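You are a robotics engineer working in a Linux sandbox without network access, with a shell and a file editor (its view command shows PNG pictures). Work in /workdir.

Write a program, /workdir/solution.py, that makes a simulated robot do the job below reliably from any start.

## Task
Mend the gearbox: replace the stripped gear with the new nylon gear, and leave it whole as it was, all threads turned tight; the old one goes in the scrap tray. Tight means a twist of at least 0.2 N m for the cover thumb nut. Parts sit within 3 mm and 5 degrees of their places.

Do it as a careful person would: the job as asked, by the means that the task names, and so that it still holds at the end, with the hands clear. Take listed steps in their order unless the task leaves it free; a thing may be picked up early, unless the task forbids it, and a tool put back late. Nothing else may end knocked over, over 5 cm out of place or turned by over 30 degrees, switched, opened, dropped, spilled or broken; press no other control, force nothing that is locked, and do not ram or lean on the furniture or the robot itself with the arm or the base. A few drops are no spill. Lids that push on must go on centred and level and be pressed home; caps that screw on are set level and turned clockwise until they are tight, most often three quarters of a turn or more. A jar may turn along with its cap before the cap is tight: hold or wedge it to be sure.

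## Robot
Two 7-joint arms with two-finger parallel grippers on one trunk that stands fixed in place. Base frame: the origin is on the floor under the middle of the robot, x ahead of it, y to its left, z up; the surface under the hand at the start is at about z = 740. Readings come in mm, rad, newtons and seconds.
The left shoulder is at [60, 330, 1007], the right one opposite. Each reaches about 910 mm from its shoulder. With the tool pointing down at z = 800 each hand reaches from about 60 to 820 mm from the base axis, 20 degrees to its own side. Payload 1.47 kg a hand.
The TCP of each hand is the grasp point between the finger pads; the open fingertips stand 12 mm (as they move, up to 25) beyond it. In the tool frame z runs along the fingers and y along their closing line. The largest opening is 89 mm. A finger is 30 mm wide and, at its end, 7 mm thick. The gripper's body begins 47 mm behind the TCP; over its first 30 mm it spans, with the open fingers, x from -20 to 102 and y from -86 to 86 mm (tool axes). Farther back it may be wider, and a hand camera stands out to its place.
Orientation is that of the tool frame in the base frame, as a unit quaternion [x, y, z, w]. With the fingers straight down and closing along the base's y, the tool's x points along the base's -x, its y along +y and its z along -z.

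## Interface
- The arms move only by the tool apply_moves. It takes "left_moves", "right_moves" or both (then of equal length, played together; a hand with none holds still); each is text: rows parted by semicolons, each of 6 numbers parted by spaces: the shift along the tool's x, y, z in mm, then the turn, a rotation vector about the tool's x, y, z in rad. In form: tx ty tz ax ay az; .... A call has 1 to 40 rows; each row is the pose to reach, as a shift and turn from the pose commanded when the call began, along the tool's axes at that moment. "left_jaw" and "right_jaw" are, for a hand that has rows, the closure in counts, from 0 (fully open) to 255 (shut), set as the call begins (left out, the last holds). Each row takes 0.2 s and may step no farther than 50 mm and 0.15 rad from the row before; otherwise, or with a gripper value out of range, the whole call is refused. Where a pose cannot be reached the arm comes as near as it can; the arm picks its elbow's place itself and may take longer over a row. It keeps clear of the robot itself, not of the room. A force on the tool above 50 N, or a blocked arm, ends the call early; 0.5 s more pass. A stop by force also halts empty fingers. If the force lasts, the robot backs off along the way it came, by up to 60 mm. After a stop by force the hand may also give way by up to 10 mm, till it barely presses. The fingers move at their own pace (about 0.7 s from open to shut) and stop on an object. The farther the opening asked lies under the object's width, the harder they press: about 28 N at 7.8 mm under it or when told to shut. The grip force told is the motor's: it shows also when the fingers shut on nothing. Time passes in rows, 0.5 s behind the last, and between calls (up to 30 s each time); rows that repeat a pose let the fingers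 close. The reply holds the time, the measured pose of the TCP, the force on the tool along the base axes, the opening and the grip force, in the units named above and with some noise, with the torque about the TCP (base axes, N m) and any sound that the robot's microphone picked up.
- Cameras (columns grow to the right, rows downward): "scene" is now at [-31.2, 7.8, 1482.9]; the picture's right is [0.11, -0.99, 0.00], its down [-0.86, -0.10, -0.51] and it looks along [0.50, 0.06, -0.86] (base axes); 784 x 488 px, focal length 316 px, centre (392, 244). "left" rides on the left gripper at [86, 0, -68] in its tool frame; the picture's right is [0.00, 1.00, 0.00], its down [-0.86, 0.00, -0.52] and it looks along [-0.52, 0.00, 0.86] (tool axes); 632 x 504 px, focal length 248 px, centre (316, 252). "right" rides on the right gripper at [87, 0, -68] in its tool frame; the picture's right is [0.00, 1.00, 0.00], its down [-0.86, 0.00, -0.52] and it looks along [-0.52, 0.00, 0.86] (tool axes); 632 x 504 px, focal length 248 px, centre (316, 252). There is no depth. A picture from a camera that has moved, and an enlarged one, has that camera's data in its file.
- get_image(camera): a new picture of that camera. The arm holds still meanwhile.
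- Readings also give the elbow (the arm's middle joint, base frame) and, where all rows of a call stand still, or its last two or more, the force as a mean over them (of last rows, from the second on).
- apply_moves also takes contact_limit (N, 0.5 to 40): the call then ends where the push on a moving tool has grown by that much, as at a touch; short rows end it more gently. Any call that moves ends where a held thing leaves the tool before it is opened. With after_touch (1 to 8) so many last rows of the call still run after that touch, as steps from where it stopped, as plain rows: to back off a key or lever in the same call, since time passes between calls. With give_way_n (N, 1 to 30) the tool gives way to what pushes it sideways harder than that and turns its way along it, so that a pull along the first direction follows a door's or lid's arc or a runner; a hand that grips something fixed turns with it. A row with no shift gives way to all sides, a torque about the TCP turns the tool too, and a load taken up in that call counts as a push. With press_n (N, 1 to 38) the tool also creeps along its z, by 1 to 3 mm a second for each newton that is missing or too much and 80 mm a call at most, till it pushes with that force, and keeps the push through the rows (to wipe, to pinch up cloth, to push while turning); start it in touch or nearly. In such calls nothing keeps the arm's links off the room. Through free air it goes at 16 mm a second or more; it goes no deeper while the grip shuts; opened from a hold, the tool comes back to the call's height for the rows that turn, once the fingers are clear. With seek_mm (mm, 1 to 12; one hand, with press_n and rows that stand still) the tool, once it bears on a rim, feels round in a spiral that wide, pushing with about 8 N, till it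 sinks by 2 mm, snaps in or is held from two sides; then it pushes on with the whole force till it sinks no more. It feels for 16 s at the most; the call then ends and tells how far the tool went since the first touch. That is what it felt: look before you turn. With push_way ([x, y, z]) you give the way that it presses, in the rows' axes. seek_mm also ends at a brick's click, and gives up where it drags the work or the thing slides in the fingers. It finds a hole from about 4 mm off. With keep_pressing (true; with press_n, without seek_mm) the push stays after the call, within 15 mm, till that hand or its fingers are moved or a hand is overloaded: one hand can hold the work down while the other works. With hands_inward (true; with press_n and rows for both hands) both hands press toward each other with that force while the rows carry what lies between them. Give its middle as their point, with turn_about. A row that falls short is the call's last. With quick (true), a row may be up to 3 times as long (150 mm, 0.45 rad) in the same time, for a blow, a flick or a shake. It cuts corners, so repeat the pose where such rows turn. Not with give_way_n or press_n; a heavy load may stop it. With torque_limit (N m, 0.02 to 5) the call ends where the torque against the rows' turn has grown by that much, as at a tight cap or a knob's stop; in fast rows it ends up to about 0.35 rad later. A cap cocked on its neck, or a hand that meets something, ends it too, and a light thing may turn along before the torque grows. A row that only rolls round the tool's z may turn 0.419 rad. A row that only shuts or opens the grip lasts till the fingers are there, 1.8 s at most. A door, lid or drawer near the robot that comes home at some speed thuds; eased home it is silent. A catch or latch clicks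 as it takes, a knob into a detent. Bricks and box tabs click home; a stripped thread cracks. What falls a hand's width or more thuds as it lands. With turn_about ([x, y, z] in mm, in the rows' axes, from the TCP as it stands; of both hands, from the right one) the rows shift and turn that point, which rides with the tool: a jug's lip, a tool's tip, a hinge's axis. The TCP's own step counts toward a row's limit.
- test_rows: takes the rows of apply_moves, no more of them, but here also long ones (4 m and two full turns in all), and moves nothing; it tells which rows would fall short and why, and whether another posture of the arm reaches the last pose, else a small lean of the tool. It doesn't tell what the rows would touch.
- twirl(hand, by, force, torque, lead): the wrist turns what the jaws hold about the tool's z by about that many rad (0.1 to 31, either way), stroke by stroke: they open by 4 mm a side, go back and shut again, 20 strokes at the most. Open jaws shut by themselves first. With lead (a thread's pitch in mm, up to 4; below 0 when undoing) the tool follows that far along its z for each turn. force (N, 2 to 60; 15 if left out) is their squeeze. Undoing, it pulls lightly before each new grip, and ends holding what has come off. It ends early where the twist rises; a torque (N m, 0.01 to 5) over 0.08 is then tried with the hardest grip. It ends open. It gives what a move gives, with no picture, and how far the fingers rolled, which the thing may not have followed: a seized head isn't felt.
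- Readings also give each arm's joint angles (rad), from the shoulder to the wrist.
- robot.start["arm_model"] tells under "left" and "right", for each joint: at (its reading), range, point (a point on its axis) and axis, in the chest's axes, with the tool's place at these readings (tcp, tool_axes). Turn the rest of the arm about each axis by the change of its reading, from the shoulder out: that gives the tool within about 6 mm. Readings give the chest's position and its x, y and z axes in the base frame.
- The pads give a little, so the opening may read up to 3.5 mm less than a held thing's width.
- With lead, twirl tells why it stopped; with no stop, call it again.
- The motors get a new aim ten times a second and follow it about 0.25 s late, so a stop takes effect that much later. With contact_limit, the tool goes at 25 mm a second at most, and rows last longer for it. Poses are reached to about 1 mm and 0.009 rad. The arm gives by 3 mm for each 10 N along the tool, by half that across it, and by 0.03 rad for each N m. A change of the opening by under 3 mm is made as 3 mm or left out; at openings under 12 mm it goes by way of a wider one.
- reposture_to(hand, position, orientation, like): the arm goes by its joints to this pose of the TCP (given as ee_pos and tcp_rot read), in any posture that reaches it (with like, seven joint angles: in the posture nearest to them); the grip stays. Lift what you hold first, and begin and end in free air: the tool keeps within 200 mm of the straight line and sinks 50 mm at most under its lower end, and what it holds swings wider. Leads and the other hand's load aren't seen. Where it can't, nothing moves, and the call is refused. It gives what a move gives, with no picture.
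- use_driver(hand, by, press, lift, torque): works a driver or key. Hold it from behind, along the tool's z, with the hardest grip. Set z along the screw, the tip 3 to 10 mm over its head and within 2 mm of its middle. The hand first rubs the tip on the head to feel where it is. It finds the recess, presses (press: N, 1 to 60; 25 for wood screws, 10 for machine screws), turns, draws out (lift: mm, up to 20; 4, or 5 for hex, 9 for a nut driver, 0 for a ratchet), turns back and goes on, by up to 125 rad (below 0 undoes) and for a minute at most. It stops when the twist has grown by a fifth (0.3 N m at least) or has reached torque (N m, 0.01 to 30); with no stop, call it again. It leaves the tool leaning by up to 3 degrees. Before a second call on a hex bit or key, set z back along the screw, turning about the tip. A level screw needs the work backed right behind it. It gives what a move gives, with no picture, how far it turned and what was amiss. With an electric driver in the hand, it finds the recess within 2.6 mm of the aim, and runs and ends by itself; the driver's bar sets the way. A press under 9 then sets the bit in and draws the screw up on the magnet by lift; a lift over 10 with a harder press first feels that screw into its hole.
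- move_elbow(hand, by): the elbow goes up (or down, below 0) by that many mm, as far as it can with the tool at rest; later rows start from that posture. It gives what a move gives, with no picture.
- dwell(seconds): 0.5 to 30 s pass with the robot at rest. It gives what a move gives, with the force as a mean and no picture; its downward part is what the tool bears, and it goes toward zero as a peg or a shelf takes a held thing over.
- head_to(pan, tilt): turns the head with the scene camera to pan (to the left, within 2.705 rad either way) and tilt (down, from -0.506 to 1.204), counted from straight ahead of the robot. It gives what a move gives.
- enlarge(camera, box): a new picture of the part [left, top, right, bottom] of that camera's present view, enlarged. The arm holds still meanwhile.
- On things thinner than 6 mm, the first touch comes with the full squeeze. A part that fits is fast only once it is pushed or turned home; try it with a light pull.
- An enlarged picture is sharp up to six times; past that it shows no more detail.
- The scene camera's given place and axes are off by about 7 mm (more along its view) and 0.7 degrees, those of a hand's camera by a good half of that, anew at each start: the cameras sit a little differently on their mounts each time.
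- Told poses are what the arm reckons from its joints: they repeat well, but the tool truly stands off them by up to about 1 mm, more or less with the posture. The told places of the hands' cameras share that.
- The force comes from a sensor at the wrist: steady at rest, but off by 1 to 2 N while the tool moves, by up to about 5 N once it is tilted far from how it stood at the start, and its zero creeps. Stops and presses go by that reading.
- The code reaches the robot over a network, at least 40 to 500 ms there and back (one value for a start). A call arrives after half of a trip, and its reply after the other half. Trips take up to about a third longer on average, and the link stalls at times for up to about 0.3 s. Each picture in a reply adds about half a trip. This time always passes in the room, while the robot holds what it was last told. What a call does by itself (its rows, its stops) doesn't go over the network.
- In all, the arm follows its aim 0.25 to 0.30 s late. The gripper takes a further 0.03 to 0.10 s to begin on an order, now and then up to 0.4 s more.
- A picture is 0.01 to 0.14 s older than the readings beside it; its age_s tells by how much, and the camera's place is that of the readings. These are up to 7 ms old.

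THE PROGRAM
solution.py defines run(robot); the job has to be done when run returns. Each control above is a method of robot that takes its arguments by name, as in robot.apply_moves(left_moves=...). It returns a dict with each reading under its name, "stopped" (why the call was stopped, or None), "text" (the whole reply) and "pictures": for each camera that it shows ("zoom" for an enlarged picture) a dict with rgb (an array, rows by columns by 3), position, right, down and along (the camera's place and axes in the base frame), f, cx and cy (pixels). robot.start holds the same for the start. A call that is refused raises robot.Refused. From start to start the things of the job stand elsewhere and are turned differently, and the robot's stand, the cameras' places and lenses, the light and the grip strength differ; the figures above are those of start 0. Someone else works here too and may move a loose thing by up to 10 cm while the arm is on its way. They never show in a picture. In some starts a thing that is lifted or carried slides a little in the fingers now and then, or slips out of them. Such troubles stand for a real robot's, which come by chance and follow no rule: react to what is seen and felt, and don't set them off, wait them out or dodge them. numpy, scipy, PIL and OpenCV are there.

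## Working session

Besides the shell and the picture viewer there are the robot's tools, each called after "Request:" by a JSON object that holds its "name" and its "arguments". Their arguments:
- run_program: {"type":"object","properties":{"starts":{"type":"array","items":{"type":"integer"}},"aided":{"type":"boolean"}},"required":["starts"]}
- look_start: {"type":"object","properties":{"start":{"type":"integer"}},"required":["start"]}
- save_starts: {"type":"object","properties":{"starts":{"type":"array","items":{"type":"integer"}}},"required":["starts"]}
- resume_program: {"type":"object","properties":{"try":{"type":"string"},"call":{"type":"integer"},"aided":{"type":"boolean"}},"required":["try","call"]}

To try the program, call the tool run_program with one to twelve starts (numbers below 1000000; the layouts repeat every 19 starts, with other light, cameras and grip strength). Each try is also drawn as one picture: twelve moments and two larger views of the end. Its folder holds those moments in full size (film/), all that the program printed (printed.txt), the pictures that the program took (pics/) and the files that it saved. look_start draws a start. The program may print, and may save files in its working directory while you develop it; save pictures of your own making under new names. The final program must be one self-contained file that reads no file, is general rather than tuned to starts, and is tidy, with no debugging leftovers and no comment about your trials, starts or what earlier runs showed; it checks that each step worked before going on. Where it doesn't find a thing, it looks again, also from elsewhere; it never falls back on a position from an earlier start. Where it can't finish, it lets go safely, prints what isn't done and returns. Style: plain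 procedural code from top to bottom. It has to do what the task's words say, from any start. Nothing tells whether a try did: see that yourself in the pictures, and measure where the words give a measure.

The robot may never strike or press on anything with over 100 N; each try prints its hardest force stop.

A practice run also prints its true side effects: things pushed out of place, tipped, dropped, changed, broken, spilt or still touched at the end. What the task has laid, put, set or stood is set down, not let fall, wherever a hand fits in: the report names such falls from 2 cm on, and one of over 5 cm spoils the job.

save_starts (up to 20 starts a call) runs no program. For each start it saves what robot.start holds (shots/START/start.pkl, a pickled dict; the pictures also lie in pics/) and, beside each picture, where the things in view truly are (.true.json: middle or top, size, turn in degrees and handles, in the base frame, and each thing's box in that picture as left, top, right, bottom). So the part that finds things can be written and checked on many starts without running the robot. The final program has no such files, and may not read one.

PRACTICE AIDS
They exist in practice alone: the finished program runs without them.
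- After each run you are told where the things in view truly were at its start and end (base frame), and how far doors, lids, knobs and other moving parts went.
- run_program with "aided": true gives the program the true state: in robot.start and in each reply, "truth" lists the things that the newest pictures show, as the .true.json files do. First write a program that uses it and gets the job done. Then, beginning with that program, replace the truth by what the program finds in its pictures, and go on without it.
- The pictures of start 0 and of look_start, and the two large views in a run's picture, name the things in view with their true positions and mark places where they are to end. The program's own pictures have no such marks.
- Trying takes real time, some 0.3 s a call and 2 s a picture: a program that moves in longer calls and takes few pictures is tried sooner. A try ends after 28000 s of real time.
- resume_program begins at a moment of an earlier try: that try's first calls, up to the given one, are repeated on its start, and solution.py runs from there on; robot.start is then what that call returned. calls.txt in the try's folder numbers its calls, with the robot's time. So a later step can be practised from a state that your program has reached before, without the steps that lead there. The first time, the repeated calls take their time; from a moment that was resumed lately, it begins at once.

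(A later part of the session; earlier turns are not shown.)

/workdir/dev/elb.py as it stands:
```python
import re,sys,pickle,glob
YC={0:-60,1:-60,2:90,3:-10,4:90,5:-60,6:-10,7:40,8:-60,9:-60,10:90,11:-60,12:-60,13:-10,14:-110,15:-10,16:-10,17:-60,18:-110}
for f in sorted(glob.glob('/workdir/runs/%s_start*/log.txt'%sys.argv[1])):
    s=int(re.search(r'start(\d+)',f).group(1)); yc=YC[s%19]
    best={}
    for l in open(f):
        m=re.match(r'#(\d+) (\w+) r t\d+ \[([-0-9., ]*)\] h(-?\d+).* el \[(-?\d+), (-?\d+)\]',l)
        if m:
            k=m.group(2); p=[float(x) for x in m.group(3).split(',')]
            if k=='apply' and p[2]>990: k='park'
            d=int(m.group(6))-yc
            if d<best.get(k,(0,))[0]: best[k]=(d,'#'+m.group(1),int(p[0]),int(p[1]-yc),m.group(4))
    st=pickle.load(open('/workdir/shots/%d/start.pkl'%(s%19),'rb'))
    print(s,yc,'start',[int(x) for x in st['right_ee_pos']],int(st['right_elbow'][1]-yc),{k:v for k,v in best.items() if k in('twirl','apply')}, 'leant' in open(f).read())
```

```bash
cd /workdir; sed -n 900,1420p dev/main.py
```

```text
    for guess in guesses():
        hand = hand_for(guess[0], *errands)
        if stretch(hand, guess[0]) > REACH:
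            hand = hand_for(guess[0])
        pose = measure(hand, name, guess)
        if pose:
            job["lies"][name] = pose
            return hand
    raise Stuck("the %s is not to be found" % name)


def on_seat(name):
    """Whether a part, as last measured, is on its shaft or studs."""
    seat = seat_of(name)
    pose = job["lies"].get(name, seat)
    return apart(pose[0], seat[0]) < 4 and abs(pose[0][2] - seat[0][2]) < 13 and tilt(pose[1]) < 0.1


# ---------------------------------------------------------------- planning grips

def room_around(points, name):
    """The least distance from these points to the wall, the leaflet or anything on the bench but this part."""
    things = [(CASE_OUTLINE, job["case"], CASE_Z), (TRAY_OUTLINE, job["tray"], BOARD_Z + 4)]
    things += [([(0, y, 6)], job["case"], STUD_Z) for y in (-STUD_Y, 0, STUD_Y)]
    things += [([TRAY_OUTLINE[side - 1], TRAY_OUTLINE[side]], job["tray"], TRAY_Z) for side in range(4)]
    if points[:, 2].min() < BOARD_Z - 1:
        things.append((BOARD_OUTLINE, job["board"], BOARD_Z))
    for other in PARTS.keys() - {name}:
        pose = job["lies"].get(other, seat_of(other))
        things.append((footprint(other), pose, placed(pose, part_points(other))[:, 2].max()))
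    x, y, z = (points - at_height(job["board"][0], 0)).T
    return np.min([np.maximum(outside(circles, pose, points), z - top) for circles, pose, top in things]
                  + [y + WALL_ROOM, np.maximum(LEAFLET_X - x, z - HIGH_Z + TIP)])


def standard_hold(name):
    return UP * (PARTS[name]["grips"][0][0] - DEPTH + TIP), DOWN


def tool_for(hold, foot, yaw):
    """The tool pose that stands a part, held in this way, upright with this underside and heading."""
    axes = yawed(yaw) @ hold[1].T
    return foot - axes @ hold[0], axes


def hold_of(name, pose, tool):
    """The pose in the tool frame that a part has once the fingers close on it.

    A toppled part can be righted only as far as the hand can lean over the board. It is then
    reckoned with as if it were upright and stood on its lowest point.
    """
    position, axes = tool
    part_axes = pose[1] if name == "cover" else leaning(pose[1][:, 2]) @ yawed(heading(axes))
    hold = ((pose[0] - position) @ axes * (1, 0, 1), axes.T @ part_axes)
    if not leans(hold):
        return hold
    upright = 0.0 if name == "stripped gear" else np.arctan2(hold[1][0, 2], -hold[1][2, 2])
    for lean in np.linspace(min(upright, max(LEANS)), 0, 40):
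        axes = tool_axes(0, lean)
        part, fingers, gripper = (points @ axes.T for points in (placed(hold, part_points(name)), *hand_points(0)))
        lowest = min(part[:, 2].min(), fingers[:, 2].min())
        if gripper[:, 2].min() > lowest + 12:
            break
    part_axes = axes @ hold[1]
    return at_height(part.mean(0), lowest) @ axes, axes.T @ leaning(part_axes[:, 2]).T @ part_axes


def fit_to_go_on(name, grip):
    """Whether a grip holds a part as it must be held to go to its place."""
    foot, axes = hold = hold_of(name, grip["pose"], grip["tool"])
    in_line = abs(foot[0]) < 4 and abs(np.sin(heading(DOWN @ axes))) < 0.15
    return not leans(hold) and (in_line or name == "stripped gear")


def finger_places(name, pose, axes):
    """Where a tool with these axes can close on a part, clear of it and of the ground: (cost, position, width)."""
    ground = placed(pose, part_points(name))[:, 2].min()
    for kind, (height, width, face) in enumerate(PARTS[name]["grips"]):
        if kind and name == "cover" and abs(axes[:, 1] @ pose[1][:, 0]) < 0.97:
            continue
        tip = TIP - max(width - 40, 0) / 4
        for offset, depth in itertools.product((0, -8, 8, -12, 12), (DEPTH, DEPTH / 2)):
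            position = placed(pose, (0, 0, height)) - axes @ (offset, 0, tip - depth)
            fingers = placed((position, axes), hand_points(width)[0] - UP * (TIP - tip))
            if fingers[:, 2].min() > ground + 1 and ((fingers - pose[0]) @ pose[1][:, 2]).min() > face + 1:
                yield 4 * kind + abs(offset) / 2 + DEPTH - depth, position, width


def grip_choices(hand, name, pose):
    """Grips on a loose part: first those that right it most, with room for the hand and the wrist at ease."""
    axis = pose[1][:, 2]
    easy = easy_heading(hand, pose[0])
    if np.hypot(*axis[:2]) > 0.1:
        yaws = np.arctan2(axis[1], axis[0]) + np.array([0, np.pi])
    elif name == "cover":
        yaws = heading(pose[1]) + np.arange(8) * np.pi / 4
    else:
        yaws = easy + np.arange(32) * np.pi / 16
    choices = []
    for yaw in yaws:
        slant = np.arctan2(axis @ yawed(yaw)[:, 0], axis[2])
        swing = wrapped(SIDE[hand] * (yaw - easy) + 0.3 - np.pi) + np.pi - 0.3
        askew = name == "cover" and abs(np.sin(yaw - heading(pose[1]))) > 0.1
        awkward = 3 * askew + abs(swing) * (3.0 if swing > 5.2 else 0.5)
        for lean in {np.clip(slant, min(LEANS), max(LEANS)), *(LEANS if tilt(pose[1]) > 0.1 else ())}:
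            upright = wrapped(lean - slant)
            short = max(min(LEANS) - upright, upright - max(LEANS), 0.3) * (name != "stripped gear")
            effort = 25 * short + 3 * abs(lean) + 2 * (lean != slant) + awkward
            axes = tool_axes(yaw, lean)
            for cost, position, width in finger_places(name, pose, axes):
                room = room_around(placed((position, axes), np.vstack(hand_points(width + GAP))), name)
                grip = {"hand": hand, "pose": pose, "tool": (position, axes), "width": width}
                choices.append((effort + cost + max(5 - room, 0) + 3 * max(-room, 0), grip))
    return [grip for _, grip in sorted(choices, key=lambda choice: choice[0])]


def loose_grip(hand, name):
    """The best grip on a loose part that is in reach and unlike those already tried in vain."""
    for grip in grip_choices(hand, name, job["lies"][name]):
        position, axes = grip["tool"]
        if all(np.linalg.norm(turn_vector(axes.T @ other)) > 0.18 for other in job["tried"]):
            job["tried"].append(axes)
            look_from(hand, position, heading(axes), z=clear_height(hand), jaw=jaw_for(grip["width"] + GAP))
            if tilt(DOWN @ axes) < 0.1 or in_reach(hand, position, axes):
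                return grip
    job["tried"].clear()
    raise Setback("the fingers cannot get at the %s" % name)


def seated_grip(hand, name, z):
    """The grip on a part that is on its shaft or studs with its underside at this height."""
    foot, axes = seat_of(name)
    return {"hand": hand, "pose": (at_height(foot, z), axes), "width": PARTS[name]["grips"][0][1],
            "tool": tool_for(standard_hold(name), at_height(foot, z), heading(axes))}


def plan_grip(name, *errands):
    """Look where a part is and choose a grip on it, with a hand that also reaches the errands' places."""
    if name in job["lies"] or name == "new gear":
        hand = find_part(name, *errands)
        if not on_seat(name):
            return loose_grip(hand, name)
    hand = hand_for(seat_of(name)[0], *errands)
    locate_case(hand)
    return seated_grip(hand, name, job["lies"].get(name, seat_of(name))[0][2])


# ---------------------------------------------------------------- taking and setting down

def grasp(name, grip):
    """Feel the way down to a grip and close the fingers."""
    hand, (position, axes) = grip["hand"], grip["tool"]
    back = max((CLEAR_Z + TIP - position[2]) / -axes[2, 2], 15)
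    travel(hand, position - back * axes[:, 2], axes, jaw_for(grip["width"] + GAP))
    if move(hand, position, axes, 4.0, feel=5) and np.linalg.norm(tool_pose(hand)[0] - position) > 2.5:
        raise Setback("the fingers met something beside the %s" % name)
    set_jaw(hand, SHUT)
    if abs(opening(hand) - grip["width"]) > 3.5:
        raise Setback("the fingers did not close on the %s" % name)
    job["hold"] = hold_of(name, grip["pose"], (tool_pose(hand)[0], axes))


def held_pose(hand):
    tool = tool_pose(hand)
    return placed(tool, job["hold"][0]), tool[1] @ job["hold"][1]


def withdraw(hand):
    """Draw the open fingers back along their length, and up."""
    position, axes = job["aim"][hand]
    if tilt(DOWN @ axes) > 0.2:
        move(hand, position - 60 * axes[:, 2], axes, 8.0)
    rise(hand)


def release(hand):
    name, job["held"] = job["held"], None
    set_jaw(hand, jaw_for(opening(hand) + GAP))
    if name:
        job["lies"][name] = held_pose(hand)
    withdraw(hand)


def comes_free(hand):
    """Lift what the fingers hold gently; let go of it if it is fast."""
    position, axes = job["aim"][hand]
    top = min(position[2] + 32, clear_height(hand))
    if top > position[2] + 1 and move(hand, at_height(position, top), axes, 3.0, feel=7):
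        release(hand)
        return False
    rise(hand, step=12.0)
    return True


def twirl(hand, by, **options):
    reply = job["robot"].twirl(hand=hand, by=by, lead=np.sign(by) * PITCH, force=25, **options)
    return take_reading(hand, reply)


def unscrew(hand, name):
    for _ in range(5):
        reply = twirl(hand, -31)
        if reply[hand + "_grasp_force"] > 5 and abs(opening(hand) - NUT["grips"][0][1]) < 3:
            return
    raise Setback("the %s does not come off" % name)


def pick_up(name, grip):
    hand = grip["hand"]
    grasp(name, grip)
    if name in NUTS and on_seat(name):
        unscrew(hand, name)
    job["lies"][name] = held_pose(hand)
    job["held"], job["held width"] = name, opening(hand)
    if not comes_free(hand):
        raise Setback("the %s is caught" % name)
    job["tried"].clear()


def see_hold(hand):
    """Measure how the held part sits between the fingers, where it may have slid or swung."""
    name = job["held"]
    shape = PARTS[name]
    foot, part_axes = held_pose(hand)
    view = close_view(hand, foot + UP * shape["height"] / 2, shape["radius"] + 14)
    position, axes = tool_pose(hand)
    roll = 0.1 * (name == "cover")
    trials = [(0, 0, 0, (2, 2, 1, 0, 0, roll))]
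    trials += [(x, z, swing, (3, 2, 2, 0, 0.05, roll))
               for swing in (0, -0.12, 0.12) for z in (0, 4) for x in (0, -4, 4)]
    best = (None, 0.4)
    for x, z, swing, spread in trials:
        start = (foot + axes @ (x, 0, z), turn(axes[:, 1] * swing) @ part_axes)
        pose, share = fit(shape, [view], start, spread, axes)
        if share > best[1]:
            best = (pose, share)
        if best[1] > 0.65:
            break
    if not best[0]:
        raise Setback("the %s does not sit well in the fingers" % name)
    job["hold"] = ((best[0][0] - position) @ axes, axes.T @ best[0][1])


def foot_height(hand):
    return held_pose(hand)[0][2]


def set_down(hand, foot, yaw):
    """Lower the held part till it bears, then let go."""
    travel(hand, *tool_for(job["hold"], at_height(foot, min(foot[2] + LOOSE_Z - BOARD_Z, CLEAR_Z)), yaw))
    for _ in range(3):
        move(hand, *tool_for(job["hold"], at_height(foot, TABLE_Z - 4), yaw), 2.5, feel=3)
        if foot_height(hand) < foot[2] + 4:
            break
    if foot_height(hand) > foot[2] + 12:
        raise Setback("the %s meets something on its way down" % job["held"])
    release(hand)


def free_spots(hand, name, hold):
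    """Places on the board with room for a part and the hand, as (cost, foot, heading), the handiest first."""
    start = job["lies"].get(name, seat_of(name))[0]
    ground = np.vstack([outline(footprint(name), 0, spacing=15.0)[:, :3], ground_under(name, 0, 16)])
    gripper = np.vstack(hand_points(PARTS[name]["grips"][-1 if leans(hold) else 0][1] + GAP))
    swings = np.arange(7 if leans(hold) else 3 if name == "cover" else 1) * np.pi / 4
    spots = []
    for x, y, swing in itertools.product(range(-90, 61, 15), range(-270, 271, 15), swings):
        foot = placed(job["board"], (x, y, 0))
        yaw = easy_heading(hand, foot) + SIDE[hand] * swing
        points = placed((foot, yawed(yaw)), ground)
        reach = stretch(hand, foot)
        if reach < REACH - 20 and outside(BOARD_OUTLINE, job["board"], points).max() < -12:
            room = room_around(np.vstack([points, placed(tool_for(hold, foot, yaw), gripper)]), name)
            if room > 4:
                spots.append((apart(foot, start) - 5 * min(room, 28) + 3 * max(reach - 610, 0) + 30 * swing, foot, yaw))
    return sorted(spots, key=lambda spot: spot[0])


def is_bare(view, points):
    """Whether these points all show the board's own colour."""
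    colours = sample(cv2.GaussianBlur(view["rgb"], (0, 0), 2) + 5, project(view, points)[None])[0]
    brightness = colours.mean(1)
    hue = colours / brightness[:, None]
    odd = (np.abs(hue - np.median(hue, axis=0)).max(1) > 0.1) | (brightness < 0.5 * np.median(brightness))
    return odd.mean() < 0.02


def bare_spot(hand, name, hold):
    """Look for a place on the board where a part can be set down: its foot and heading there, or None."""
    radius = PARTS[name]["radius"]
    seen = []
    for _, foot, yaw in free_spots(hand, name, hold):
        if len(seen) < 12 and all(apart(foot, place) + 60 * abs(yaw - angle) > 45 for place, angle in seen):
            seen.append((foot, yaw))
            position, axes = tool_for(hold, foot, yaw)
            look_from(hand, foot, heading(axes), beyond=20 + min(radius, 35), z=clear_height(hand))
            if leans(hold) and not in_reach(hand, position, axes):
                continue
            if is_bare(close_view(hand, foot, radius + 25), placed((foot, yawed(yaw)), ground_under(name, 8, 2))):
                return foot, yaw
    return None


def move_aside(name, grip):
    """Take a part by this grip and set it down on a bare place of the board, as upright as can be."""
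    spot = bare_spot(grip["hand"], name, hold_of(name, grip["pose"], grip["tool"]))
    if not spot:
        raise Setback("there is no room on the board for the %s" % name)
    pick_up(name, grip)
    set_down(grip["hand"], *spot)


def take(name, *errands):
    """Pick a part up, first laying it down for a fresh grip as often as it takes to hold it straight."""
    for _ in range(6):
        grip = plan_grip(name, *errands)
        if fit_to_go_on(name, grip) and stretch(grip["hand"], *errands) < REACH + 40:
            pick_up(name, grip)
            return grip["hand"]
        move_aside(name, grip)
    raise Setback("the %s cannot be gripped straight" % name)


def recover():
    """After a setback: lay down what is held, and get the open hand clear."""
    hand, name = job["hand"], job["held"]
    if name:
        if comes_free(hand):
            foot, axes = job["lies"][name]
            set_down(hand, *(bare_spot(hand, name, job["hold"]) or (foot, heading(axes))))
    elif job["aim"][hand][0][2] < clear_height(hand) - 2:
        if job["reading"][hand + "_grasp_force"] > 5:
            set_jaw(hand, jaw_for(opening(hand) + GAP))
        withdraw(hand)


def persist(step, *arguments):
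    """Do a step, again and again after setbacks."""
    for attempt in range(TRIES):
        try:
            if attempt:
                recover()
            return step(*arguments)
        except Setback as trouble:
            print("Trying again:", trouble)
    raise Stuck("it went wrong %d times" % TRIES)


# ---------------------------------------------------------------- the steps of the job

def take_off(name):
    """Take a nut or the cover off the gearbox and lay it on the board."""
    if name in job["lies"]:
        find_part(name)
        if placed(job["lies"][name], part_points(name))[:, 2].max() < BOARD_Z + PARTS[name]["height"] + 4:
            return
    spots = [spot for hand in SIDE for spot in free_spots(hand, name, standard_hold(name))]
    move_aside(name, plan_grip(name, *[foot for _, foot, _ in sorted(spots, key=lambda spot: spot[0])[:1]]))


def scrap_old_gear():
    name = "stripped gear"
    hand = take(name, job["tray"][0])
    for z in (LOOK_Z + 15, 980):
        look_from(hand, job["tray"][0], easy_heading(hand, job["tray"][0]), beyond=25, z=z)
        tray = tray_in(wide_view(hand))
        if tray:
            break
    else:
        recover()
        find_tray()
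        raise Setback("the scrap tray has been moved")
    job["tray"] = tray
    set_down(hand, tray[0] + UP * 4, easy_heading(hand, tray[0]))
    look_from(hand, tray[0], easy_heading(hand, tray[0]), beyond=25, z=LOOK_Z + 15)
    view = wide_view(hand)
    found = part_blobs(view, PARTS[name], tray[0] + UP * 16)
    tray = tray_in(view)
    if not (found and tray and outside(TRAY_OUTLINE, tray, found[0]["place"])[0] < -15):
        raise Setback("the stripped gear is not in the tray")


def fetch(name):
    """Measure the case and pick a part up with one and the same hand, so that its errors cancel."""
    hand = hand_for(job["lies"].get(name, job["case"])[0], seat_of(name)[0])
    locate_case(hand)
    if take(name, seat_of(name)[0]) != hand:
        locate_case(job["hand"])
    return job["hand"]


def put_on(hand, name, above_seat=0.0):
    """Lower the held part over its shaft or studs till it bears that far above its seat."""
    foot, axes = seat_of(name)
    foot = foot + UP * above_seat
    yaw = heading(axes) if name == "cover" else easy_heading(hand, foot)
    travel(hand, *tool_for(job["hold"], at_height(foot, CLEAR_Z), yaw))
    see_hold(hand)
    move(hand, *tool_for(job["hold"], at_height(foot, STUD_Z + 4), yaw), 4.0)
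    if not move(hand, *tool_for(job["hold"], foot - UP * 4, yaw), 1.5, feel=4):
        raise Setback("the %s met nothing at its seat" % name)
    seeks = 2
    for _ in range(8):
        before = foot_height(hand)
        press(hand, 7)
        if foot_height(hand) < foot[2] + 1.5:
            break
        if foot_height(hand) > before - 2 and seeks:
            press(hand, 8, seek_mm=4)
            seeks -= 1
    if not -3.5 < foot_height(hand) - foot[2] < 1.5:
        raise Setback("the %s does not go home" % name)


def check_seated(hand, name, above_seat=0.0):
    """Look whether a part sits level in its place on the case."""
    view = locate_case(hand)
    foot, axes = seat_of(name)
    foot = foot + UP * above_seat
    pose, share = fit(PARTS[name], [view], (foot, axes), (0.5, 0.5, 3, 0, 0, 0.03 * (name == "cover")))
    if share < 0.5 or np.linalg.norm(pose[0] - foot) > 3:
        raise Setback("the %s is not in its place" % name)


def fit_part(name):
    """Put the new gear or the cover in its place."""
    hand = fetch(name)
    put_on(hand, name)
    release(hand)
    check_seated(hand, name)
    del job["lies"][name]


def twist_reached(reply):
    """The twist at which a twirl stopped, in N m; 0 if it did not stop at one."""
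    why = reply["stopped"] or ""
    told = re.search(r"([0-9.]+) N m", why)
    return TIGHTEN if "rose to the torque" in why else float(told.group(1)) if told else 0.0


def tighten(hand):
    """Turn a nut down till the twist shows that it is tight, and give it a last few strokes."""
    for _ in range(3):
        for _ in range(4):
            reply = twirl(hand, 31, torque=TIGHTEN)
            if reply["stopped"]:
                break
        if twist_reached(reply) >= TIGHT_ENOUGH:
            twirl(hand, 4, torque=TIGHTEN)
            return True
        if "nothing" in (reply["stopped"] or ""):
            break
        if not reply["stopped"]:
            twirl(hand, -3)             # the twirl feels only a rising twist, so give it a fresh run-up
    return False


def screw_on(name):
    hand = fetch(name)
    put_on(hand, name, THREAD_RISE)
    release(hand)
    check_seated(hand, name, THREAD_RISE)
    grasp(name, seated_grip(hand, name, seat_of(name)[0][2] + THREAD_RISE - 2))
    press(hand, 5)
    if not tighten(hand):
        raise Setback("the %s does not get tight" % name)
    check_seated(hand, name)
    del job["lies"][name]


def begin(robot):
    start = robot.start
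    job.clear()
    job.update(robot=robot, aim={}, doubt={}, lens={}, lies={}, tried=[], held=None, hand="right",
               mount={camera: np.zeros(6) for camera in ("scene", *SIDE)},
               gains={camera: np.ones(3) for camera in ("scene", *SIDE)})
    for hand in SIDE:
        take_reading(hand, start)
        position, axes = tool_pose(hand)
        picture = start["pictures"][hand]
        job["lens"][hand] = dict(picture, position=(picture["position"] - position) @ axes,
                                 **{key: picture[key] @ axes for key in ("right", "down", "along")})


def survey():
    find_gearbox()
    view = find_tray()
    for pose in candidates("new gear", view)[:1]:
        job["lies"]["new gear"] = pose


def run(robot):
    begin(robot)
    steps = [("find the gearbox", survey),
             *[("take the %s off" % name, take_off, name) for name in (*NUTS, "cover")],
             ("put the stripped gear in the scrap tray", scrap_old_gear),
             ("put the new gear in", fit_part, "new gear"),
             ("put the cover on", fit_part, "cover"),
             *[("screw the %s tight" % name, screw_on, name) for name in NUTS]]
    try:
        while steps:
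            persist(*steps[0][1:])
            steps.pop(0)
        print("The gearbox is mended.")
    except (Stuck, robot.Refused) as trouble:
        print("Stopped, as %s. Not done: %s." % (trouble, "; ".join(step[0] for step in steps)))
    try:
        recover()
        for hand in SIDE:
            park(hand)
    except (Setback, Stuck, robot.Refused) as trouble:
        print("The hands could not be cleared:", trouble)
```

```bash
cd /workdir; cat dev/wrap.py; echo ------; cat dev/inject.py; echo ------; cat dev/e30.py; echo -----; cat dev/sm.py; ls runs | tail -20; nproc
```

```text
# ---- development wrapper
import builtins, pickle, time as _time
_run = run
def _log(*a):
    with open("log.txt", "a") as f: builtins.print(*a, file=f)
def print(*a):
    _log("PRINT", *a); builtins.print(*a)
def _f(x):
    if isinstance(x, tuple) and len(x) == 2 and getattr(x[1], "shape", None) == (3, 3):
        return "(%s yaw %.1f tilt %.1f)" % (np.round(x[0], 1), np.degrees(heading(x[1])), np.degrees(tilt(x[1])))
    if isinstance(x, tuple): return "(" + ", ".join(_f(y) for y in x) + ")"
    if isinstance(x, dict): return "{}"
    if isinstance(x, list): return "[%d]" % len(x)
    if isinstance(x, (float, np.floating)): return "%.2f" % x
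    if isinstance(x, np.ndarray): return str(np.round(x, 1)) if x.size < 8 else "arr"
    return str(x)
def _trace(name, pre=False):
    fn = globals()[name]
    def g(*a, **k):
        if pre: _log("==", name, *[x for x in a if isinstance(x, str)])
        r = fn(*a, **k)
        if not pre: _log("   ", name, *[x for x in a if isinstance(x, str)], "->", _f(r))
        if name == "see_hold": _log("    HOLD", np.round(job["hold"][0], 2), np.round(np.degrees(turn_vector(job["hold"][1] @ DOWN)), 1))
        if name == "loose_grip": _log("    GRIP", np.round(r["tool"][0], 1), "yaw %.0f lean %.2f" % (np.degrees(heading(r["tool"][1])), np.arcsin(r["tool"][1][2, 0])), r["width"])
        if name == "calibrate": _log("    MOUNT", np.round(job["mount"][a[0]], 4).tolist(), _f(job["case"]))
        return r
    globals()[name] = g
for _n in ("loose_grip", "best_pose", "search_cover", "bare_spot", "measure", "tray_in", "see_hold", "calibrate"): _trace(_n)
for _n in ("take_off", "scrap_old_gear", "fit_part", "screw_on", "recover", "find_part", "locate_case", "put_on", "check_seated", "move_aside", "grasp"): _trace(_n, True)
class _Robot:
    def __init__(self, r):
        self._r = r; self.start = r.start; self.Refused = r.Refused; self.n = 0; self.last = {}
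    def __getattr__(self, name):
        def call(**k):
            state = {a: b for a, b in job.items() if a not in ("robot", "lens", "reading")}
            r = getattr(self._r, name)(**k); self.n += 1
            hand = k.get("hand") or (job["hand"] if name == "dwell" else None) or ("left" if "left_moves" in k else "right")
            if name == "test_rows": _log("#%d" % self.n, "test", r["text"][:150])
            elif "left_ee_pos" in r:
                extra = [l for l in r["text"].split("\n") if not l.startswith(("left", "right", "chest", "head", "time", "stopped"))]
                _log("#%d" % self.n, name[:5], hand[0], "t%.0f" % r["time"], r[hand + "_ee_pos"], "h%.0f" % np.degrees(heading(Rotation.from_quat(r[hand + "_tcp_rot"]).as_matrix())),
                     "F", r[hand + "_ft_force"], "w", r[hand + "_width"], "g", r[hand + "_grasp_force"], "el", [int(x) for x in r[hand + "_elbow"][:2]],
                     {a: b for a, b in k.items() if "moves" not in a and a != "hand"} or "", (r["stopped"] or "").split(";")[0][-90:], extra or "")
            else:
                _log("#%d" % self.n, name, k.get("camera"))
                pic = dict(list(r["pictures"].values())[0])
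                pic["jpg"] = cv2.imencode(".png", pic.pop("rgb"))[1]
                pickle.dump({"pic": pic, "state": state, "reading": {a: b for a, b in job["reading"].items() if a != "pictures"}, "camera": k.get("camera"), "truth": r.get("truth")}, open("p%04d.pkl" % self.n, "wb"))
                for t in r.get("truth") or []:
                    key = (t["name"], tuple(t.get("centre", ())), t["yaw"], t.get("tilt"))
                    if key not in self.last and "centre" in t and any(w in t["name"] for w in ("gear ", " gear", "nut", "tray")):
                        self.last[key] = 1; _log("      TRUE", t["name"], t["centre"], "yaw", t["yaw"], "tilt", t["tilt"], t["foot_top_z"])
            return r
        return call
def run(robot):
    _run(_Robot(robot))
------


# ---- practice only: the program lets go of its load on purpose, to practise the recovery
_rng = np.random.default_rng()
_plan = {"at": None, "count": {}}
DROP_CHANCE = 0.6
_lift0 = comes_free
def comes_free(hand):
    name = job["held"]
    step = _plan["count"]; key = (name, "back" if _plan.get("late") else "off")
    _plan["at"] = None
    if _rng.random() < DROP_CHANCE and step.get(key, 0) < 1 and not leans(job["hold"]):
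        _plan["at"] = job["reading"]["time"] + _rng.uniform(1.5, 8); step[key] = step.get(key, 0) + 1
    return _lift0(hand)
_fetch0 = fetch
def fetch(name):
    _plan["late"] = True
    return _fetch0(name)
_send0 = send_rows
def send_rows(hand, rows, jaw=None, **options):
    at = _plan["at"]
    if at and job["held"] and hand == job["hand"] and "press_n" not in options:
        each = 0.2
        k = int((at - job["reading"]["time"]) / each)
        if k < len(rows):
            _plan["at"] = None
            k = max(k, 0)
            rows = np.array(rows)
            more = np.zeros((3, 6))
            if k:
                r = _send0(hand, rows[:k], jaw, **options)
                if r["stopped"]: return r
            if not options:
                d = (rows[k] - (rows[k - 1] if k else 0)) * [1, 1, 0, 0, 0, 0]
                more = np.array([d * 0.7, d * 1.4, d * 2])
            r = _send0(hand, more, jaw_for(job["held width"] + 5))
            at_pos = r[hand + "_ee_pos"]
            _send0(hand, np.zeros((5, 6)), None)
            r = dict(_send0(hand, np.zeros((4, 6)), SHUT))
            tr = job["robot"].get_image(camera=hand).get("truth") or []
            word = {"cover": "gear cover", "new gear": "new nylon", "stripped gear": "stripped"}.get(job["held"], "nut")
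            c = job["case"][0] * [1, 1, 0]
            _log("DROP", job["held"], "from", np.round(np.array(at_pos) - c).astype(int), "->",
                 [((np.array(t["centre"]) - c).round().astype(int).tolist(), t["tilt"]) for t in tr if t["name"].startswith(word) or (word == "nut" and "nut" in t["name"])])
            r["stopped"] = "the held thing left the tool"
            return r
    return _send0(hand, rows, jaw, **options)
------


# ---- practice only: let parts go near the case on purpose, then recover them
_rng = np.random.default_rng()
def _truth(hand, name):
    tr = job["robot"].get_image(camera=hand).get("truth") or []
    word = {"cover": "gear cover", "new gear": "new nylon", "stripped gear": "stripped"}.get(name, "cover thumb")
    c = job["case"][0] * [1, 1, 0]
    return [((np.array(t["centre"]) - c).round().astype(int).tolist(), t["tilt"]) for t in tr if t["name"].startswith(word)]
def _drop(name):
    hand = take(name, job["case"][0])
    _log("HELD", name, _truth(hand, name))
    s = seat_of(name)[0]
    if name in NUTS: off = _rng.uniform(6, 30) * yawed(-np.sign(PARTS[name]["seat"][1]) * _rng.uniform(0, 1.7))[:, 0] * -1
    else: off = _rng.uniform(5, 75) * yawed(_rng.uniform(1.2, 2 * np.pi - 1.2))[:, 0]
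    travel(hand, *tool_for(job["hold"], at_height(s + off, CLEAR_Z), 0.0))
    set_jaw(hand, jaw_for(opening(hand) + 5)); set_jaw(hand, None); set_jaw(hand, SHUT)
    _log("DROP", name, off.round()[:2], _truth(hand, name))
    try: check_held(hand)
    except Setback: pass
def _aside(name):
    hand = take(name, job["case"][0]); _log("HELD", name, _truth(hand, name)); recover()
def _run(robot):
    begin(robot); persist(survey)
    for name, n in PLAN:
        try:
            for k in range(n): persist(_drop, name)
            persist(_aside if n else take_off, name)
        except Stuck as e:
            print("STUCK", name, e)
            if name != "new gear" and ground_z(job["lies"][name][0]) > 790 and name in NUTS: return
            recover()
-----
import sys,re
for run in sys.argv[1:]:
    lo,hi=0,99999
    if ':' in run: run,lo,hi=run.split(':'); lo=int(lo); hi=int(hi)
    print('---',run); n=0; out=[]; sh=''
    for l in open('/workdir/runs/%s/log.txt'%run):
        l=l.strip(); m=re.match(r'#(\d+)',l)
        if m:
            n=int(m.group(1))
            if lo<=n<=hi and 'leant' in l: out.append('LEANT#%d'%n)
            continue
        if not lo<=n<=hi: continue
        if l.startswith('best_pose'): sh=l.split(',')[-1][:-1]
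        elif l.startswith('measure'):
            m=re.search(r'tilt ([0-9.]+)',l); out.append('m%s#%d:%s%s'%(l.split()[1][0],n,'t%.0f'%float(m.group(1)) if m else 'None',sh)); sh=''
        elif l.startswith('GRIP'): out.append('G('+l.split(']')[1].replace('yaw ','').replace('lean ','').strip()+')')
        elif l.startswith('search_cover'): out.append('S#%d'%n+re.search(r'tilt [0-9]+',l).group(0))
        elif l.startswith('DROP'): out.append('\n#%d '%n+re.sub(r'\[ *-?\d+\. +-?\d+\.\]','',l).replace(', ',','))
        elif l.startswith('HELD'): out.append('HELD')
        elif l.startswith('PRINT'): out.append('"'+l[6:].replace('Trying again: the ','')[:42]+'"')
        elif l.startswith('== move_aside'): out.append('aside')
    print(' '.join(out))
016_start3
016_start4
016_start5
016_start6
016_start7
016_start8
016_start9
017_start13
018_start10
018_start11
018_start13
018_start15
018_start16
018_start3
018_start6
018_start7
019_start1
019_start2
019_start3
019_start5
2
```

```bash
cd /workdir; cat dev/main.py dev/wrap.py > solution.py; python3 -c "import ast;ast.parse(open('solution.py').read())"
```

```text
(no output)
```

Request:
{"name": "run_program", "arguments": {"starts": [19,20,21,22,23,24,25,26,27,28,29,30], "aided": true}}

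```text
start 19: the program ran to its end; ended at 1190 s after 274 calls; force stops 0; side effects: none; picture: runs/020_start19/film.png
truly, at the start (base frame, mm): new nylon gear middle [316.0, -9.0, 763.0], turned -52.0 degrees; gear cover middle [415.0, -60.0, 806.0], turned -90.0 degrees; cover thumb nut middle [415.0, -2.0, 807.0], turned -90.0 degrees; cover thumb nut middle [415.0, -118.0, 807.0], turned -90.0 degrees; mend scrap top [455.0, 160.0, 753.0], turned -90.0 degrees; motor gear case middle [441.0, -60.0, 781.0], turned -90.0 degrees; scrap tray middle [455.0, 160.0, 763.0], turned -90.0 degrees; repair kit board middle [415.0, -60.0, 744.0], turned -90.0 degrees; gearbox leaflet middle [746.0, -67.0, 873.0], turned -74.0 degrees
truly, at the end (base frame, mm): new nylon gear middle [414.0, -59.0, 791.0], turned -52.0 degrees; gear cover middle [414.0, -58.0, 806.0], turned -90.0 degrees; cover thumb nut middle [414.0, -1.0, 807.0], turned 69.0 degrees; cover thumb nut middle [413.0, -117.0, 807.0], turned 67.0 degrees; stripped gear middle [454.0, 160.0, 767.0], turned -89.0 degrees; mend scrap top [455.0, 160.0, 753.0], turned -90.0 degrees; scrap tray middle [455.0, 160.0, 763.0], turned -90.0 degrees; motor gear case middle [440.0, -59.0, 781.0], turned -90.0 degrees; repair kit board middle [415.0, -60.0, 744.0], turned -90.0 degrees
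The gearbox is mended.

start 20: the program ran to its end; ended at 1260 s after 282 calls; force stops 0; side effects: none; picture: runs/020_start20/film.png
truly, at the start (base frame, mm): new nylon gear middle [466.0, -251.0, 763.0], turned -109.0 degrees; gear cover middle [465.0, -60.0, 806.0], turned -90.0 degrees; cover thumb nut middle [465.0, -2.0, 807.0], turned -90.0 degrees; cover thumb nut middle [465.0, -118.0, 807.0], turned -90.0 degrees; mend scrap top [505.0, 160.0, 753.0], turned -90.0 degrees; scrap tray middle [505.0, 160.0, 763.0], turned -90.0 degrees; motor gear case middle [491.0, -60.0, 781.0], turned -90.0 degrees; repair kit board middle [465.0, -60.0, 744.0], turned -90.0 degrees
truly, at the end (base frame, mm): gear cover middle [464.0, -59.0, 806.0], turned -91.0 degrees; cover thumb nut middle [464.0, -2.0, 807.0], turned 67.0 degrees; cover thumb nut middle [462.0, -118.0, 807.0], turned 59.0 degrees; stripped gear middle [504.0, 160.0, 767.0], turned -90.0 degrees; mend scrap top [505.0, 160.0, 753.0], turned -90.0 degrees; scrap tray middle [505.0, 160.0, 763.0], turned -90.0 degrees; motor gear case middle [489.0, -60.0, 781.0], turned -91.0 degrees; repair kit board middle [465.0, -60.0, 744.0], turned -90.0 degrees
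The gearbox is mended.

start 21: the program ran to its end; ended at 1195 s after 320 calls; force stops 0; side effects: none; picture: runs/020_start21/film.png
truly, at the start (base frame, mm): new nylon gear middle [483.0, -126.0, 763.0], turned -68.0 degrees; gear cover middle [465.0, 90.0, 806.0], turned -90.0 degrees; cover thumb nut middle [465.0, 148.0, 807.0], turned -90.0 degrees; cover thumb nut middle [465.0, 32.0, 807.0], turned -90.0 degrees; mend scrap top [505.0, 310.0, 753.0], turned -90.0 degrees; motor gear case middle [491.0, 90.0, 781.0], turned -90.0 degrees; repair kit board middle [465.0, 90.0, 744.0], turned -90.0 degrees; scrap tray middle [505.0, 310.0, 763.0], turned -90.0 degrees; gearbox leaflet middle [773.0, 113.0, 873.0], turned -77.0 degrees
truly, at the end (base frame, mm): gear cover middle [465.0, 91.0, 806.0], turned -91.0 degrees; cover thumb nut middle [465.0, 149.0, 807.0], turned 69.0 degrees; cover thumb nut middle [464.0, 33.0, 807.0], turned -117.0 degrees; stripped gear middle [505.0, 310.0, 767.0], turned -75.0 degrees; mend scrap top [505.0, 310.0, 753.0], turned -90.0 degrees; scrap tray middle [505.0, 310.0, 763.0], turned -90.0 degrees; motor gear case middle [491.0, 91.0, 781.0], turned -90.0 degrees; repair kit board middle [465.0, 90.0, 744.0], turned -90.0 degrees
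The gearbox is mended.

start 22: the program ran to its end; ended at 1338 s after 319 calls; force stops 0; side effects: none; picture: runs/020_start22/film.png
truly, at the start (base frame, mm): new nylon gear middle [349.0, -223.0, 763.0], turned 136.0 degrees; gear cover middle [465.0, -10.0, 806.0], turned -90.0 degrees; cover thumb nut middle [465.0, 48.0, 807.0], turned -90.0 degrees; cover thumb nut middle [465.0, -68.0, 807.0], turned -90.0 degrees; mend scrap top [505.0, 210.0, 753.0], turned -90.0 degrees; motor gear case middle [491.0, -10.0, 781.0], turned -90.0 degrees; scrap tray middle [505.0, 210.0, 763.0], turned -90.0 degrees; repair kit board middle [465.0, -10.0, 744.0], turned -90.0 degrees
truly, at the end (base frame, mm): gear cover middle [465.0, -9.0, 806.0], turned -90.0 degrees; cover thumb nut middle [464.0, 48.0, 807.0], turned 65.0 degrees; cover thumb nut middle [463.0, -68.0, 807.0], turned 74.0 degrees; stripped gear middle [504.0, 210.0, 767.0], turned -88.0 degrees; mend scrap top [505.0, 210.0, 753.0], turned -90.0 degrees; scrap tray middle [505.0, 210.0, 763.0], turned -90.0 degrees; motor gear case middle [490.0, -10.0, 781.0], turned -90.0 degrees; repair kit board middle [465.0, -10.0, 744.0], turned -90.0 degrees
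Trying again: the fingers did not close on the right nut
The gearbox is mended.

start 23: the program ran to its end; ended at 1162 s after 325 calls; force stops 0; side effects: none; picture: runs/020_start23/film.png
truly, at the start (base frame, mm): new nylon gear middle [567.0, -59.0, 763.0], turned 132.0 degrees; gear cover middle [515.0, 90.0, 806.0], turned -90.0 degrees; cover thumb nut middle [515.0, 148.0, 807.0], turned -90.0 degrees; cover thumb nut middle [515.0, 32.0, 807.0], turned -90.0 degrees; mend scrap top [555.0, 310.0, 753.0], turned -90.0 degrees; motor gear case middle [541.0, 90.0, 781.0], turned -90.0 degrees; repair kit board middle [515.0, 90.0, 744.0], turned -90.0 degrees; scrap tray middle [555.0, 310.0, 763.0], turned -90.0 degrees
truly, at the end (base frame, mm): gear cover middle [515.0, 89.0, 806.0], turned -90.0 degrees; cover thumb nut middle [514.0, 147.0, 807.0], turned 64.0 degrees; cover thumb nut middle [515.0, 31.0, 807.0], turned -118.0 degrees; stripped gear middle [554.0, 310.0, 767.0], turned -75.0 degrees; mend scrap top [555.0, 310.0, 753.0], turned -90.0 degrees; scrap tray middle [555.0, 310.0, 763.0], turned -90.0 degrees; motor gear case middle [540.0, 89.0, 781.0], turned -89.0 degrees
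The gearbox is mended.

start 24: the program ran to its end; ended at 1380 s after 277 calls; force stops 0; side effects: none; picture: runs/020_start24/film.png
truly, at the start (base frame, mm): new nylon gear middle [498.0, -213.0, 763.0], turned -144.0 degrees; gear cover middle [565.0, -60.0, 806.0], turned -90.0 degrees; cover thumb nut middle [565.0, -2.0, 807.0], turned -90.0 degrees; cover thumb nut middle [565.0, -118.0, 807.0], turned -90.0 degrees; mend scrap top [605.0, 160.0, 753.0], turned -90.0 degrees; scrap tray middle [605.0, 160.0, 763.0], turned -90.0 degrees; motor gear case middle [591.0, -60.0, 781.0], turned -90.0 degrees; repair kit board middle [565.0, -60.0, 744.0], turned -90.0 degrees
truly, at the end (base frame, mm): gear cover middle [565.0, -61.0, 806.0], turned -90.0 degrees; cover thumb nut middle [564.0, -3.0, 807.0], turned -115.0 degrees; cover thumb nut middle [564.0, -119.0, 807.0], turned -117.0 degrees; stripped gear middle [603.0, 160.0, 767.0], turned -90.0 degrees; mend scrap top [605.0, 160.0, 753.0], turned -90.0 degrees; scrap tray middle [605.0, 160.0, 763.0], turned -90.0 degrees
The gearbox is mended.

start 25: the program ran to its end; ended at 1145 s after 289 calls; force stops 0; side effects: none; picture: runs/020_start25/film.png
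truly, at the start (base frame, mm): new nylon gear middle [401.0, -188.0, 763.0], turned 137.0 degrees; gear cover middle [415.0, -10.0, 806.0], turned -90.0 degrees; cover thumb nut middle [415.0, 48.0, 807.0], turned -90.0 degrees; cover thumb nut middle [415.0, -68.0, 807.0], turned -90.0 degrees; mend scrap top [455.0, 210.0, 753.0], turned -90.0 degrees; scrap tray middle [455.0, 210.0, 763.0], turned -90.0 degrees; motor gear case middle [441.0, -10.0, 781.0], turned -90.0 degrees; repair kit board middle [415.0, -10.0, 744.0], turned -90.0 degrees; gearbox leaflet middle [686.0, -7.0, 873.0], turned -92.0 degrees
truly, at the end (base frame, mm): gear cover middle [414.0, -9.0, 806.0], turned -91.0 degrees; cover thumb nut middle [415.0, 49.0, 807.0], turned 63.0 degrees; cover thumb nut middle [414.0, -67.0, 807.0], turned 63.0 degrees; stripped gear middle [454.0, 209.0, 767.0], turned -90.0 degrees; mend scrap top [455.0, 210.0, 753.0], turned -90.0 degrees; scrap tray middle [455.0, 210.0, 763.0], turned -90.0 degrees; motor gear case middle [440.0, -9.0, 781.0], turned -91.0 degrees; repair kit board middle [415.0, -10.0, 744.0], turned -90.0 degrees
The gearbox is mended.

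start 26: the program ran to its end; ended at 1154 s after 297 calls; force stops 0; side effects: none; picture: runs/020_start26/film.png
truly, at the start (base frame, mm): new nylon gear middle [432.0, -92.0, 763.0], turned -9.0 degrees; gear cover middle [515.0, 40.0, 806.0], turned -90.0 degrees; cover thumb nut middle [515.0, 98.0, 807.0], turned -90.0 degrees; cover thumb nut middle [515.0, -18.0, 807.0], turned -90.0 degrees; mend scrap top [555.0, 260.0, 753.0], turned -90.0 degrees; motor gear case middle [541.0, 40.0, 781.0], turned -90.0 degrees; repair kit board middle [515.0, 40.0, 744.0], turned -90.0 degrees; scrap tray middle [555.0, 260.0, 763.0], turned -90.0 degrees; gearbox leaflet middle [802.0, -56.0, 873.0], turned -104.0 degrees
truly, at the end (base frame, mm): gear cover middle [515.0, 39.0, 806.0], turned -90.0 degrees; cover thumb nut middle [514.0, 97.0, 807.0], turned 64.0 degrees; cover thumb nut middle [515.0, -19.0, 807.0], turned -116.0 degrees; stripped gear middle [555.0, 259.0, 767.0], turned -81.0 degrees; mend scrap top [555.0, 260.0, 753.0], turned -90.0 degrees; scrap tray middle [555.0, 260.0, 763.0], turned -90.0 degrees; motor gear case middle [540.0, 39.0, 781.0], turned -90.0 degrees; repair kit board middle [515.0, 40.0, 744.0], turned -90.0 degrees
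The gearbox is mended.

start 27: the program ran to its end; ended at 1249 s after 280 calls; force stops 0; side effects: none; picture: runs/020_start27/film.png
truly, at the start (base frame, mm): new nylon gear middle [416.0, -26.0, 763.0], turned 103.0 degrees; gear cover middle [515.0, -60.0, 806.0], turned -90.0 degrees; cover thumb nut middle [515.0, -2.0, 807.0], turned -90.0 degrees; cover thumb nut middle [515.0, -118.0, 807.0], turned -90.0 degrees; mend scrap top [555.0, 160.0, 753.0], turned -90.0 degrees; scrap tray middle [555.0, 160.0, 763.0], turned -90.0 degrees; motor gear case middle [541.0, -60.0, 781.0], turned -90.0 degrees; repair kit board middle [515.0, -60.0, 744.0], turned -90.0 degrees
truly, at the end (base frame, mm): gear cover middle [515.0, -61.0, 806.0], turned -90.0 degrees; cover thumb nut middle [514.0, -3.0, 807.0], turned 64.0 degrees; cover thumb nut middle [515.0, -119.0, 807.0], turned -116.0 degrees; stripped gear middle [554.0, 160.0, 767.0], turned -90.0 degrees; mend scrap top [555.0, 160.0, 753.0], turned -90.0 degrees; scrap tray middle [555.0, 160.0, 763.0], turned -90.0 degrees; motor gear case middle [540.0, -61.0, 781.0], turned -90.0 degrees
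The gearbox is mended.

start 28: the program ran to its end; ended at 1172 s after 314 calls; force stops 0; side effects: none; picture: runs/020_start28/film.png
truly, at the start (base frame, mm): new nylon gear middle [383.0, -268.0, 763.0], turned 142.0 degrees; gear cover middle [465.0, -60.0, 806.0], turned -90.0 degrees; cover thumb nut middle [465.0, -2.0, 807.0], turned -90.0 degrees; cover thumb nut middle [465.0, -118.0, 807.0], turned -90.0 degrees; mend scrap top [505.0, 160.0, 753.0], turned -90.0 degrees; motor gear case middle [491.0, -60.0, 781.0], turned -90.0 degrees; scrap tray middle [505.0, 160.0, 763.0], turned -90.0 degrees; repair kit board middle [465.0, -60.0, 744.0], turned -90.0 degrees; gearbox leaflet middle [818.0, 29.0, 873.0], turned -85.0 degrees
truly, at the end (base frame, mm): gear cover middle [466.0, -60.0, 806.0], turned -91.0 degrees; cover thumb nut middle [466.0, -2.0, 807.0], turned 70.0 degrees; cover thumb nut middle [464.0, -118.0, 807.0], turned -126.0 degrees; stripped gear middle [505.0, 159.0, 767.0], turned -90.0 degrees; mend scrap top [505.0, 160.0, 753.0], turned -90.0 degrees; scrap tray middle [505.0, 160.0, 763.0], turned -90.0 degrees; motor gear case middle [491.0, -60.0, 781.0], turned -91.0 degrees; repair kit board middle [465.0, -60.0, 744.0], turned -90.0 degrees
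Trying again: the fingers did not close on the new gear
Trying again: the right nut slipped out of the fingers
The gearbox is mended.

start 29: the program ran to its end; ended at 1486 s after 381 calls; force stops 0; side effects: none; picture: runs/020_start29/film.png
truly, at the start (base frame, mm): new nylon gear middle [411.0, -84.0, 763.0], turned -162.0 degrees; gear cover middle [515.0, 90.0, 806.0], turned -90.0 degrees; cover thumb nut middle [515.0, 148.0, 807.0], turned -90.0 degrees; cover thumb nut middle [515.0, 32.0, 807.0], turned -90.0 degrees; mend scrap top [555.0, 310.0, 753.0], turned -90.0 degrees; motor gear case middle [541.0, 90.0, 781.0], turned -90.0 degrees; repair kit board middle [515.0, 90.0, 744.0], turned -90.0 degrees; scrap tray middle [555.0, 310.0, 763.0], turned -90.0 degrees
truly, at the end (base frame, mm): gear cover middle [514.0, 91.0, 806.0], turned -90.0 degrees; cover thumb nut middle [513.0, 148.0, 807.0], turned 65.0 degrees; cover thumb nut middle [513.0, 32.0, 807.0], turned -125.0 degrees; stripped gear middle [555.0, 309.0, 767.0], turned -75.0 degrees; mend scrap top [555.0, 310.0, 753.0], turned -90.0 degrees; scrap tray middle [555.0, 310.0, 763.0], turned -90.0 degrees; motor gear case middle [539.0, 90.0, 781.0], turned -90.0 degrees
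Trying again: the fingers did not close on the cover
The gearbox is mended.

start 30: the program ran to its end; ended at 1244 s after 320 calls; force stops 0; side effects: none; picture: runs/020_start30/film.png
truly, at the start (base frame, mm): new nylon gear middle [283.0, -210.0, 761.0], turned 102.0 degrees; gear cover middle [415.0, -60.0, 806.0], turned -90.0 degrees; cover thumb nut middle [415.0, -2.0, 807.0], turned -90.0 degrees; cover thumb nut middle [415.0, -118.0, 807.0], turned -90.0 degrees; mend scrap top [455.0, 160.0, 753.0], turned -90.0 degrees; motor gear case middle [441.0, -60.0, 781.0], turned -90.0 degrees; repair kit board middle [415.0, -60.0, 744.0], turned -90.0 degrees; scrap tray middle [455.0, 160.0, 763.0], turned -90.0 degrees; gearbox leaflet middle [688.0, -136.0, 873.0], turned -99.0 degrees
truly, at the end (base frame, mm): gear cover middle [415.0, -58.0, 806.0], turned -90.0 degrees; cover thumb nut middle [415.0, 0.0, 807.0], turned 66.0 degrees; cover thumb nut middle [414.0, -116.0, 807.0], turned 63.0 degrees; stripped gear middle [455.0, 160.0, 767.0], turned -90.0 degrees; mend scrap top [455.0, 160.0, 753.0], turned -90.0 degrees; scrap tray middle [455.0, 160.0, 763.0], turned -90.0 degrees; gearbox leaflet middle [688.0, -136.0, 873.0], turned -99.0 degrees; motor gear case middle [441.0, -59.0, 781.0], turned -90.0 degrees; repair kit board middle [415.0, -60.0, 744.0], turned -90.0 degrees
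Trying again: the new gear slipped out of the fingers
The gearbox is mended.
```

```bash
cd /workdir; cp dev/main.py dev/main_v5.py; for s in 22 28 29 30; do python3 dev/sm.py 020_start$s; grep -n "PRINT" runs/020_start$s/log.txt; done; python3 dev/elb.py 020
```

```text
--- 020_start22
aside aside aside mr#149:t0 1.00 G(-0 0.00 24.0) mr#179:t0 0.79 G(-0 0.00 40.0) mr#208:t0 0.97 G(-0 0.00 25.3) "fingers did not close on the right nut" mr#220:None mr#236:t0 0.98 G(11 0.00 25.3) ml#287:t0 0.97 G(-0 0.00 25.3) "The gearbox is mended."
288:PRINT Trying again: the fingers did not close on the right nut
440:PRINT The gearbox is mended.
--- 020_start28
aside aside aside mr#145:t0 1.00 G(-6 0.00 24.0) "fingers did not close on the new gear" mr#157:None mr#168:t0 1.00 G(11 0.00 24.0) mr#195:t0 0.87 G(-6 0.00 40.0) mr#223:t0 1.00 G(-0 0.00 25.3) "right nut slipped out of the fingers" mr#240:t0 0.99 G(11 0.00 25.3) ml#283:t0 0.99 G(-0 0.00 25.3) "The gearbox is mended."
197:PRINT Trying again: the fingers did not close on the new gear
318:PRINT Trying again: the right nut slipped out of the fingers
454:PRINT The gearbox is mended.
--- 020_start29
aside aside aside mr#177:t0 1.00 G(-0 0.00 24.0) mr#209:t0 0.88 G(-0 -0.00 40.0) "fingers did not close on the cover" mr#228:None 0.06 mr#241:t0 0.92 G(-45 0.00 40.0) aside mr#264:t0 0.91 G(0 0.00 40.0) mr#295:t0 0.97 G(-0 0.00 25.3) ml#347:t0 0.98 G(-0 0.00 25.3) "The gearbox is mended."
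277:PRINT Trying again: the fingers did not close on the cover
519:PRINT The gearbox is mended.
--- 020_start30
aside aside aside mr#146:t18 0.86 G(-0 -0.31 24.0) "new gear slipped out of the fingers" mr#175:t14 0.91 G(180 0.24 24.0) mr#220:t0 0.93 G(-2 -0.00 40.0) ml#249:t0 0.98 G(-0 0.00 25.3) ml#289:t0 0.97 G(-0 0.00 25.3) "The gearbox is mended."
205:PRINT Trying again: the new gear slipped out of the fingers
445:PRINT The gearbox is mended.
19 -60 start [427, -177, 1049] -376 {'apply': (-291, '#179', 413, -170, '-1')} False
20 -60 start [412, -209, 1027] -409 {'apply': (-276, '#199', 382, -88, '-69'), 'twirl': (-227, '#231', 464, -58, '131')} False
21 90 start [455, -81, 1003] -396 {'apply': (-416, '#135', 433, -245, '-39'), 'twirl': (-386, '#72', 464, -58, '50')} False
22 -10 start [415, -203, 1044] -452 {'apply': (-375, '#155', 348, -214, '0'), 'twirl': (-267, '#268', 463, -58, '-153')} False
23 90 start [459, -58, 1003] -388 {'apply': (-407, '#87', 429, -237, '-2'), 'twirl': (-378, '#76', 515, -59, '40')} False
24 -60 start [396, -239, 1078] -428 {'apply': (-310, '#95', 619, -184, '-7'), 'twirl': (-277, '#67', 564, -58, '29')} False
25 -10 start [435, -157, 1037] -400 {'apply': (-335, '#161', 401, -178, '-0'), 'twirl': (-277, '#236', 414, -57, '-134')} False
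26 40 start [431, -168, 1070] -463 {'apply': (-360, '#113', 567, -177, '-0'), 'twirl': (-347, '#73', 515, -59, '40')} False
27 -60 start [356, -162, 1110] -369 {'apply': (-329, '#102', 573, -188, '-6'), 'twirl': (-298, '#67', 514, -58, '41')} False
28 -60 start [465, -310, 1029] -383 {'apply': (-293, '#159', 382, -209, '-7'), 'twirl': (-245, '#64', 465, -58, '9')} False
29 90 start [446, -121, 1050] -424 {'apply': (-403, '#139', 465, -269, '-2'), 'twirl': (-376, '#78', 515, -59, '41')} False
30 -60 start [513, -337, 1002] -446 {'apply': (-540, '#158', 255, -149, '-0')} False
```

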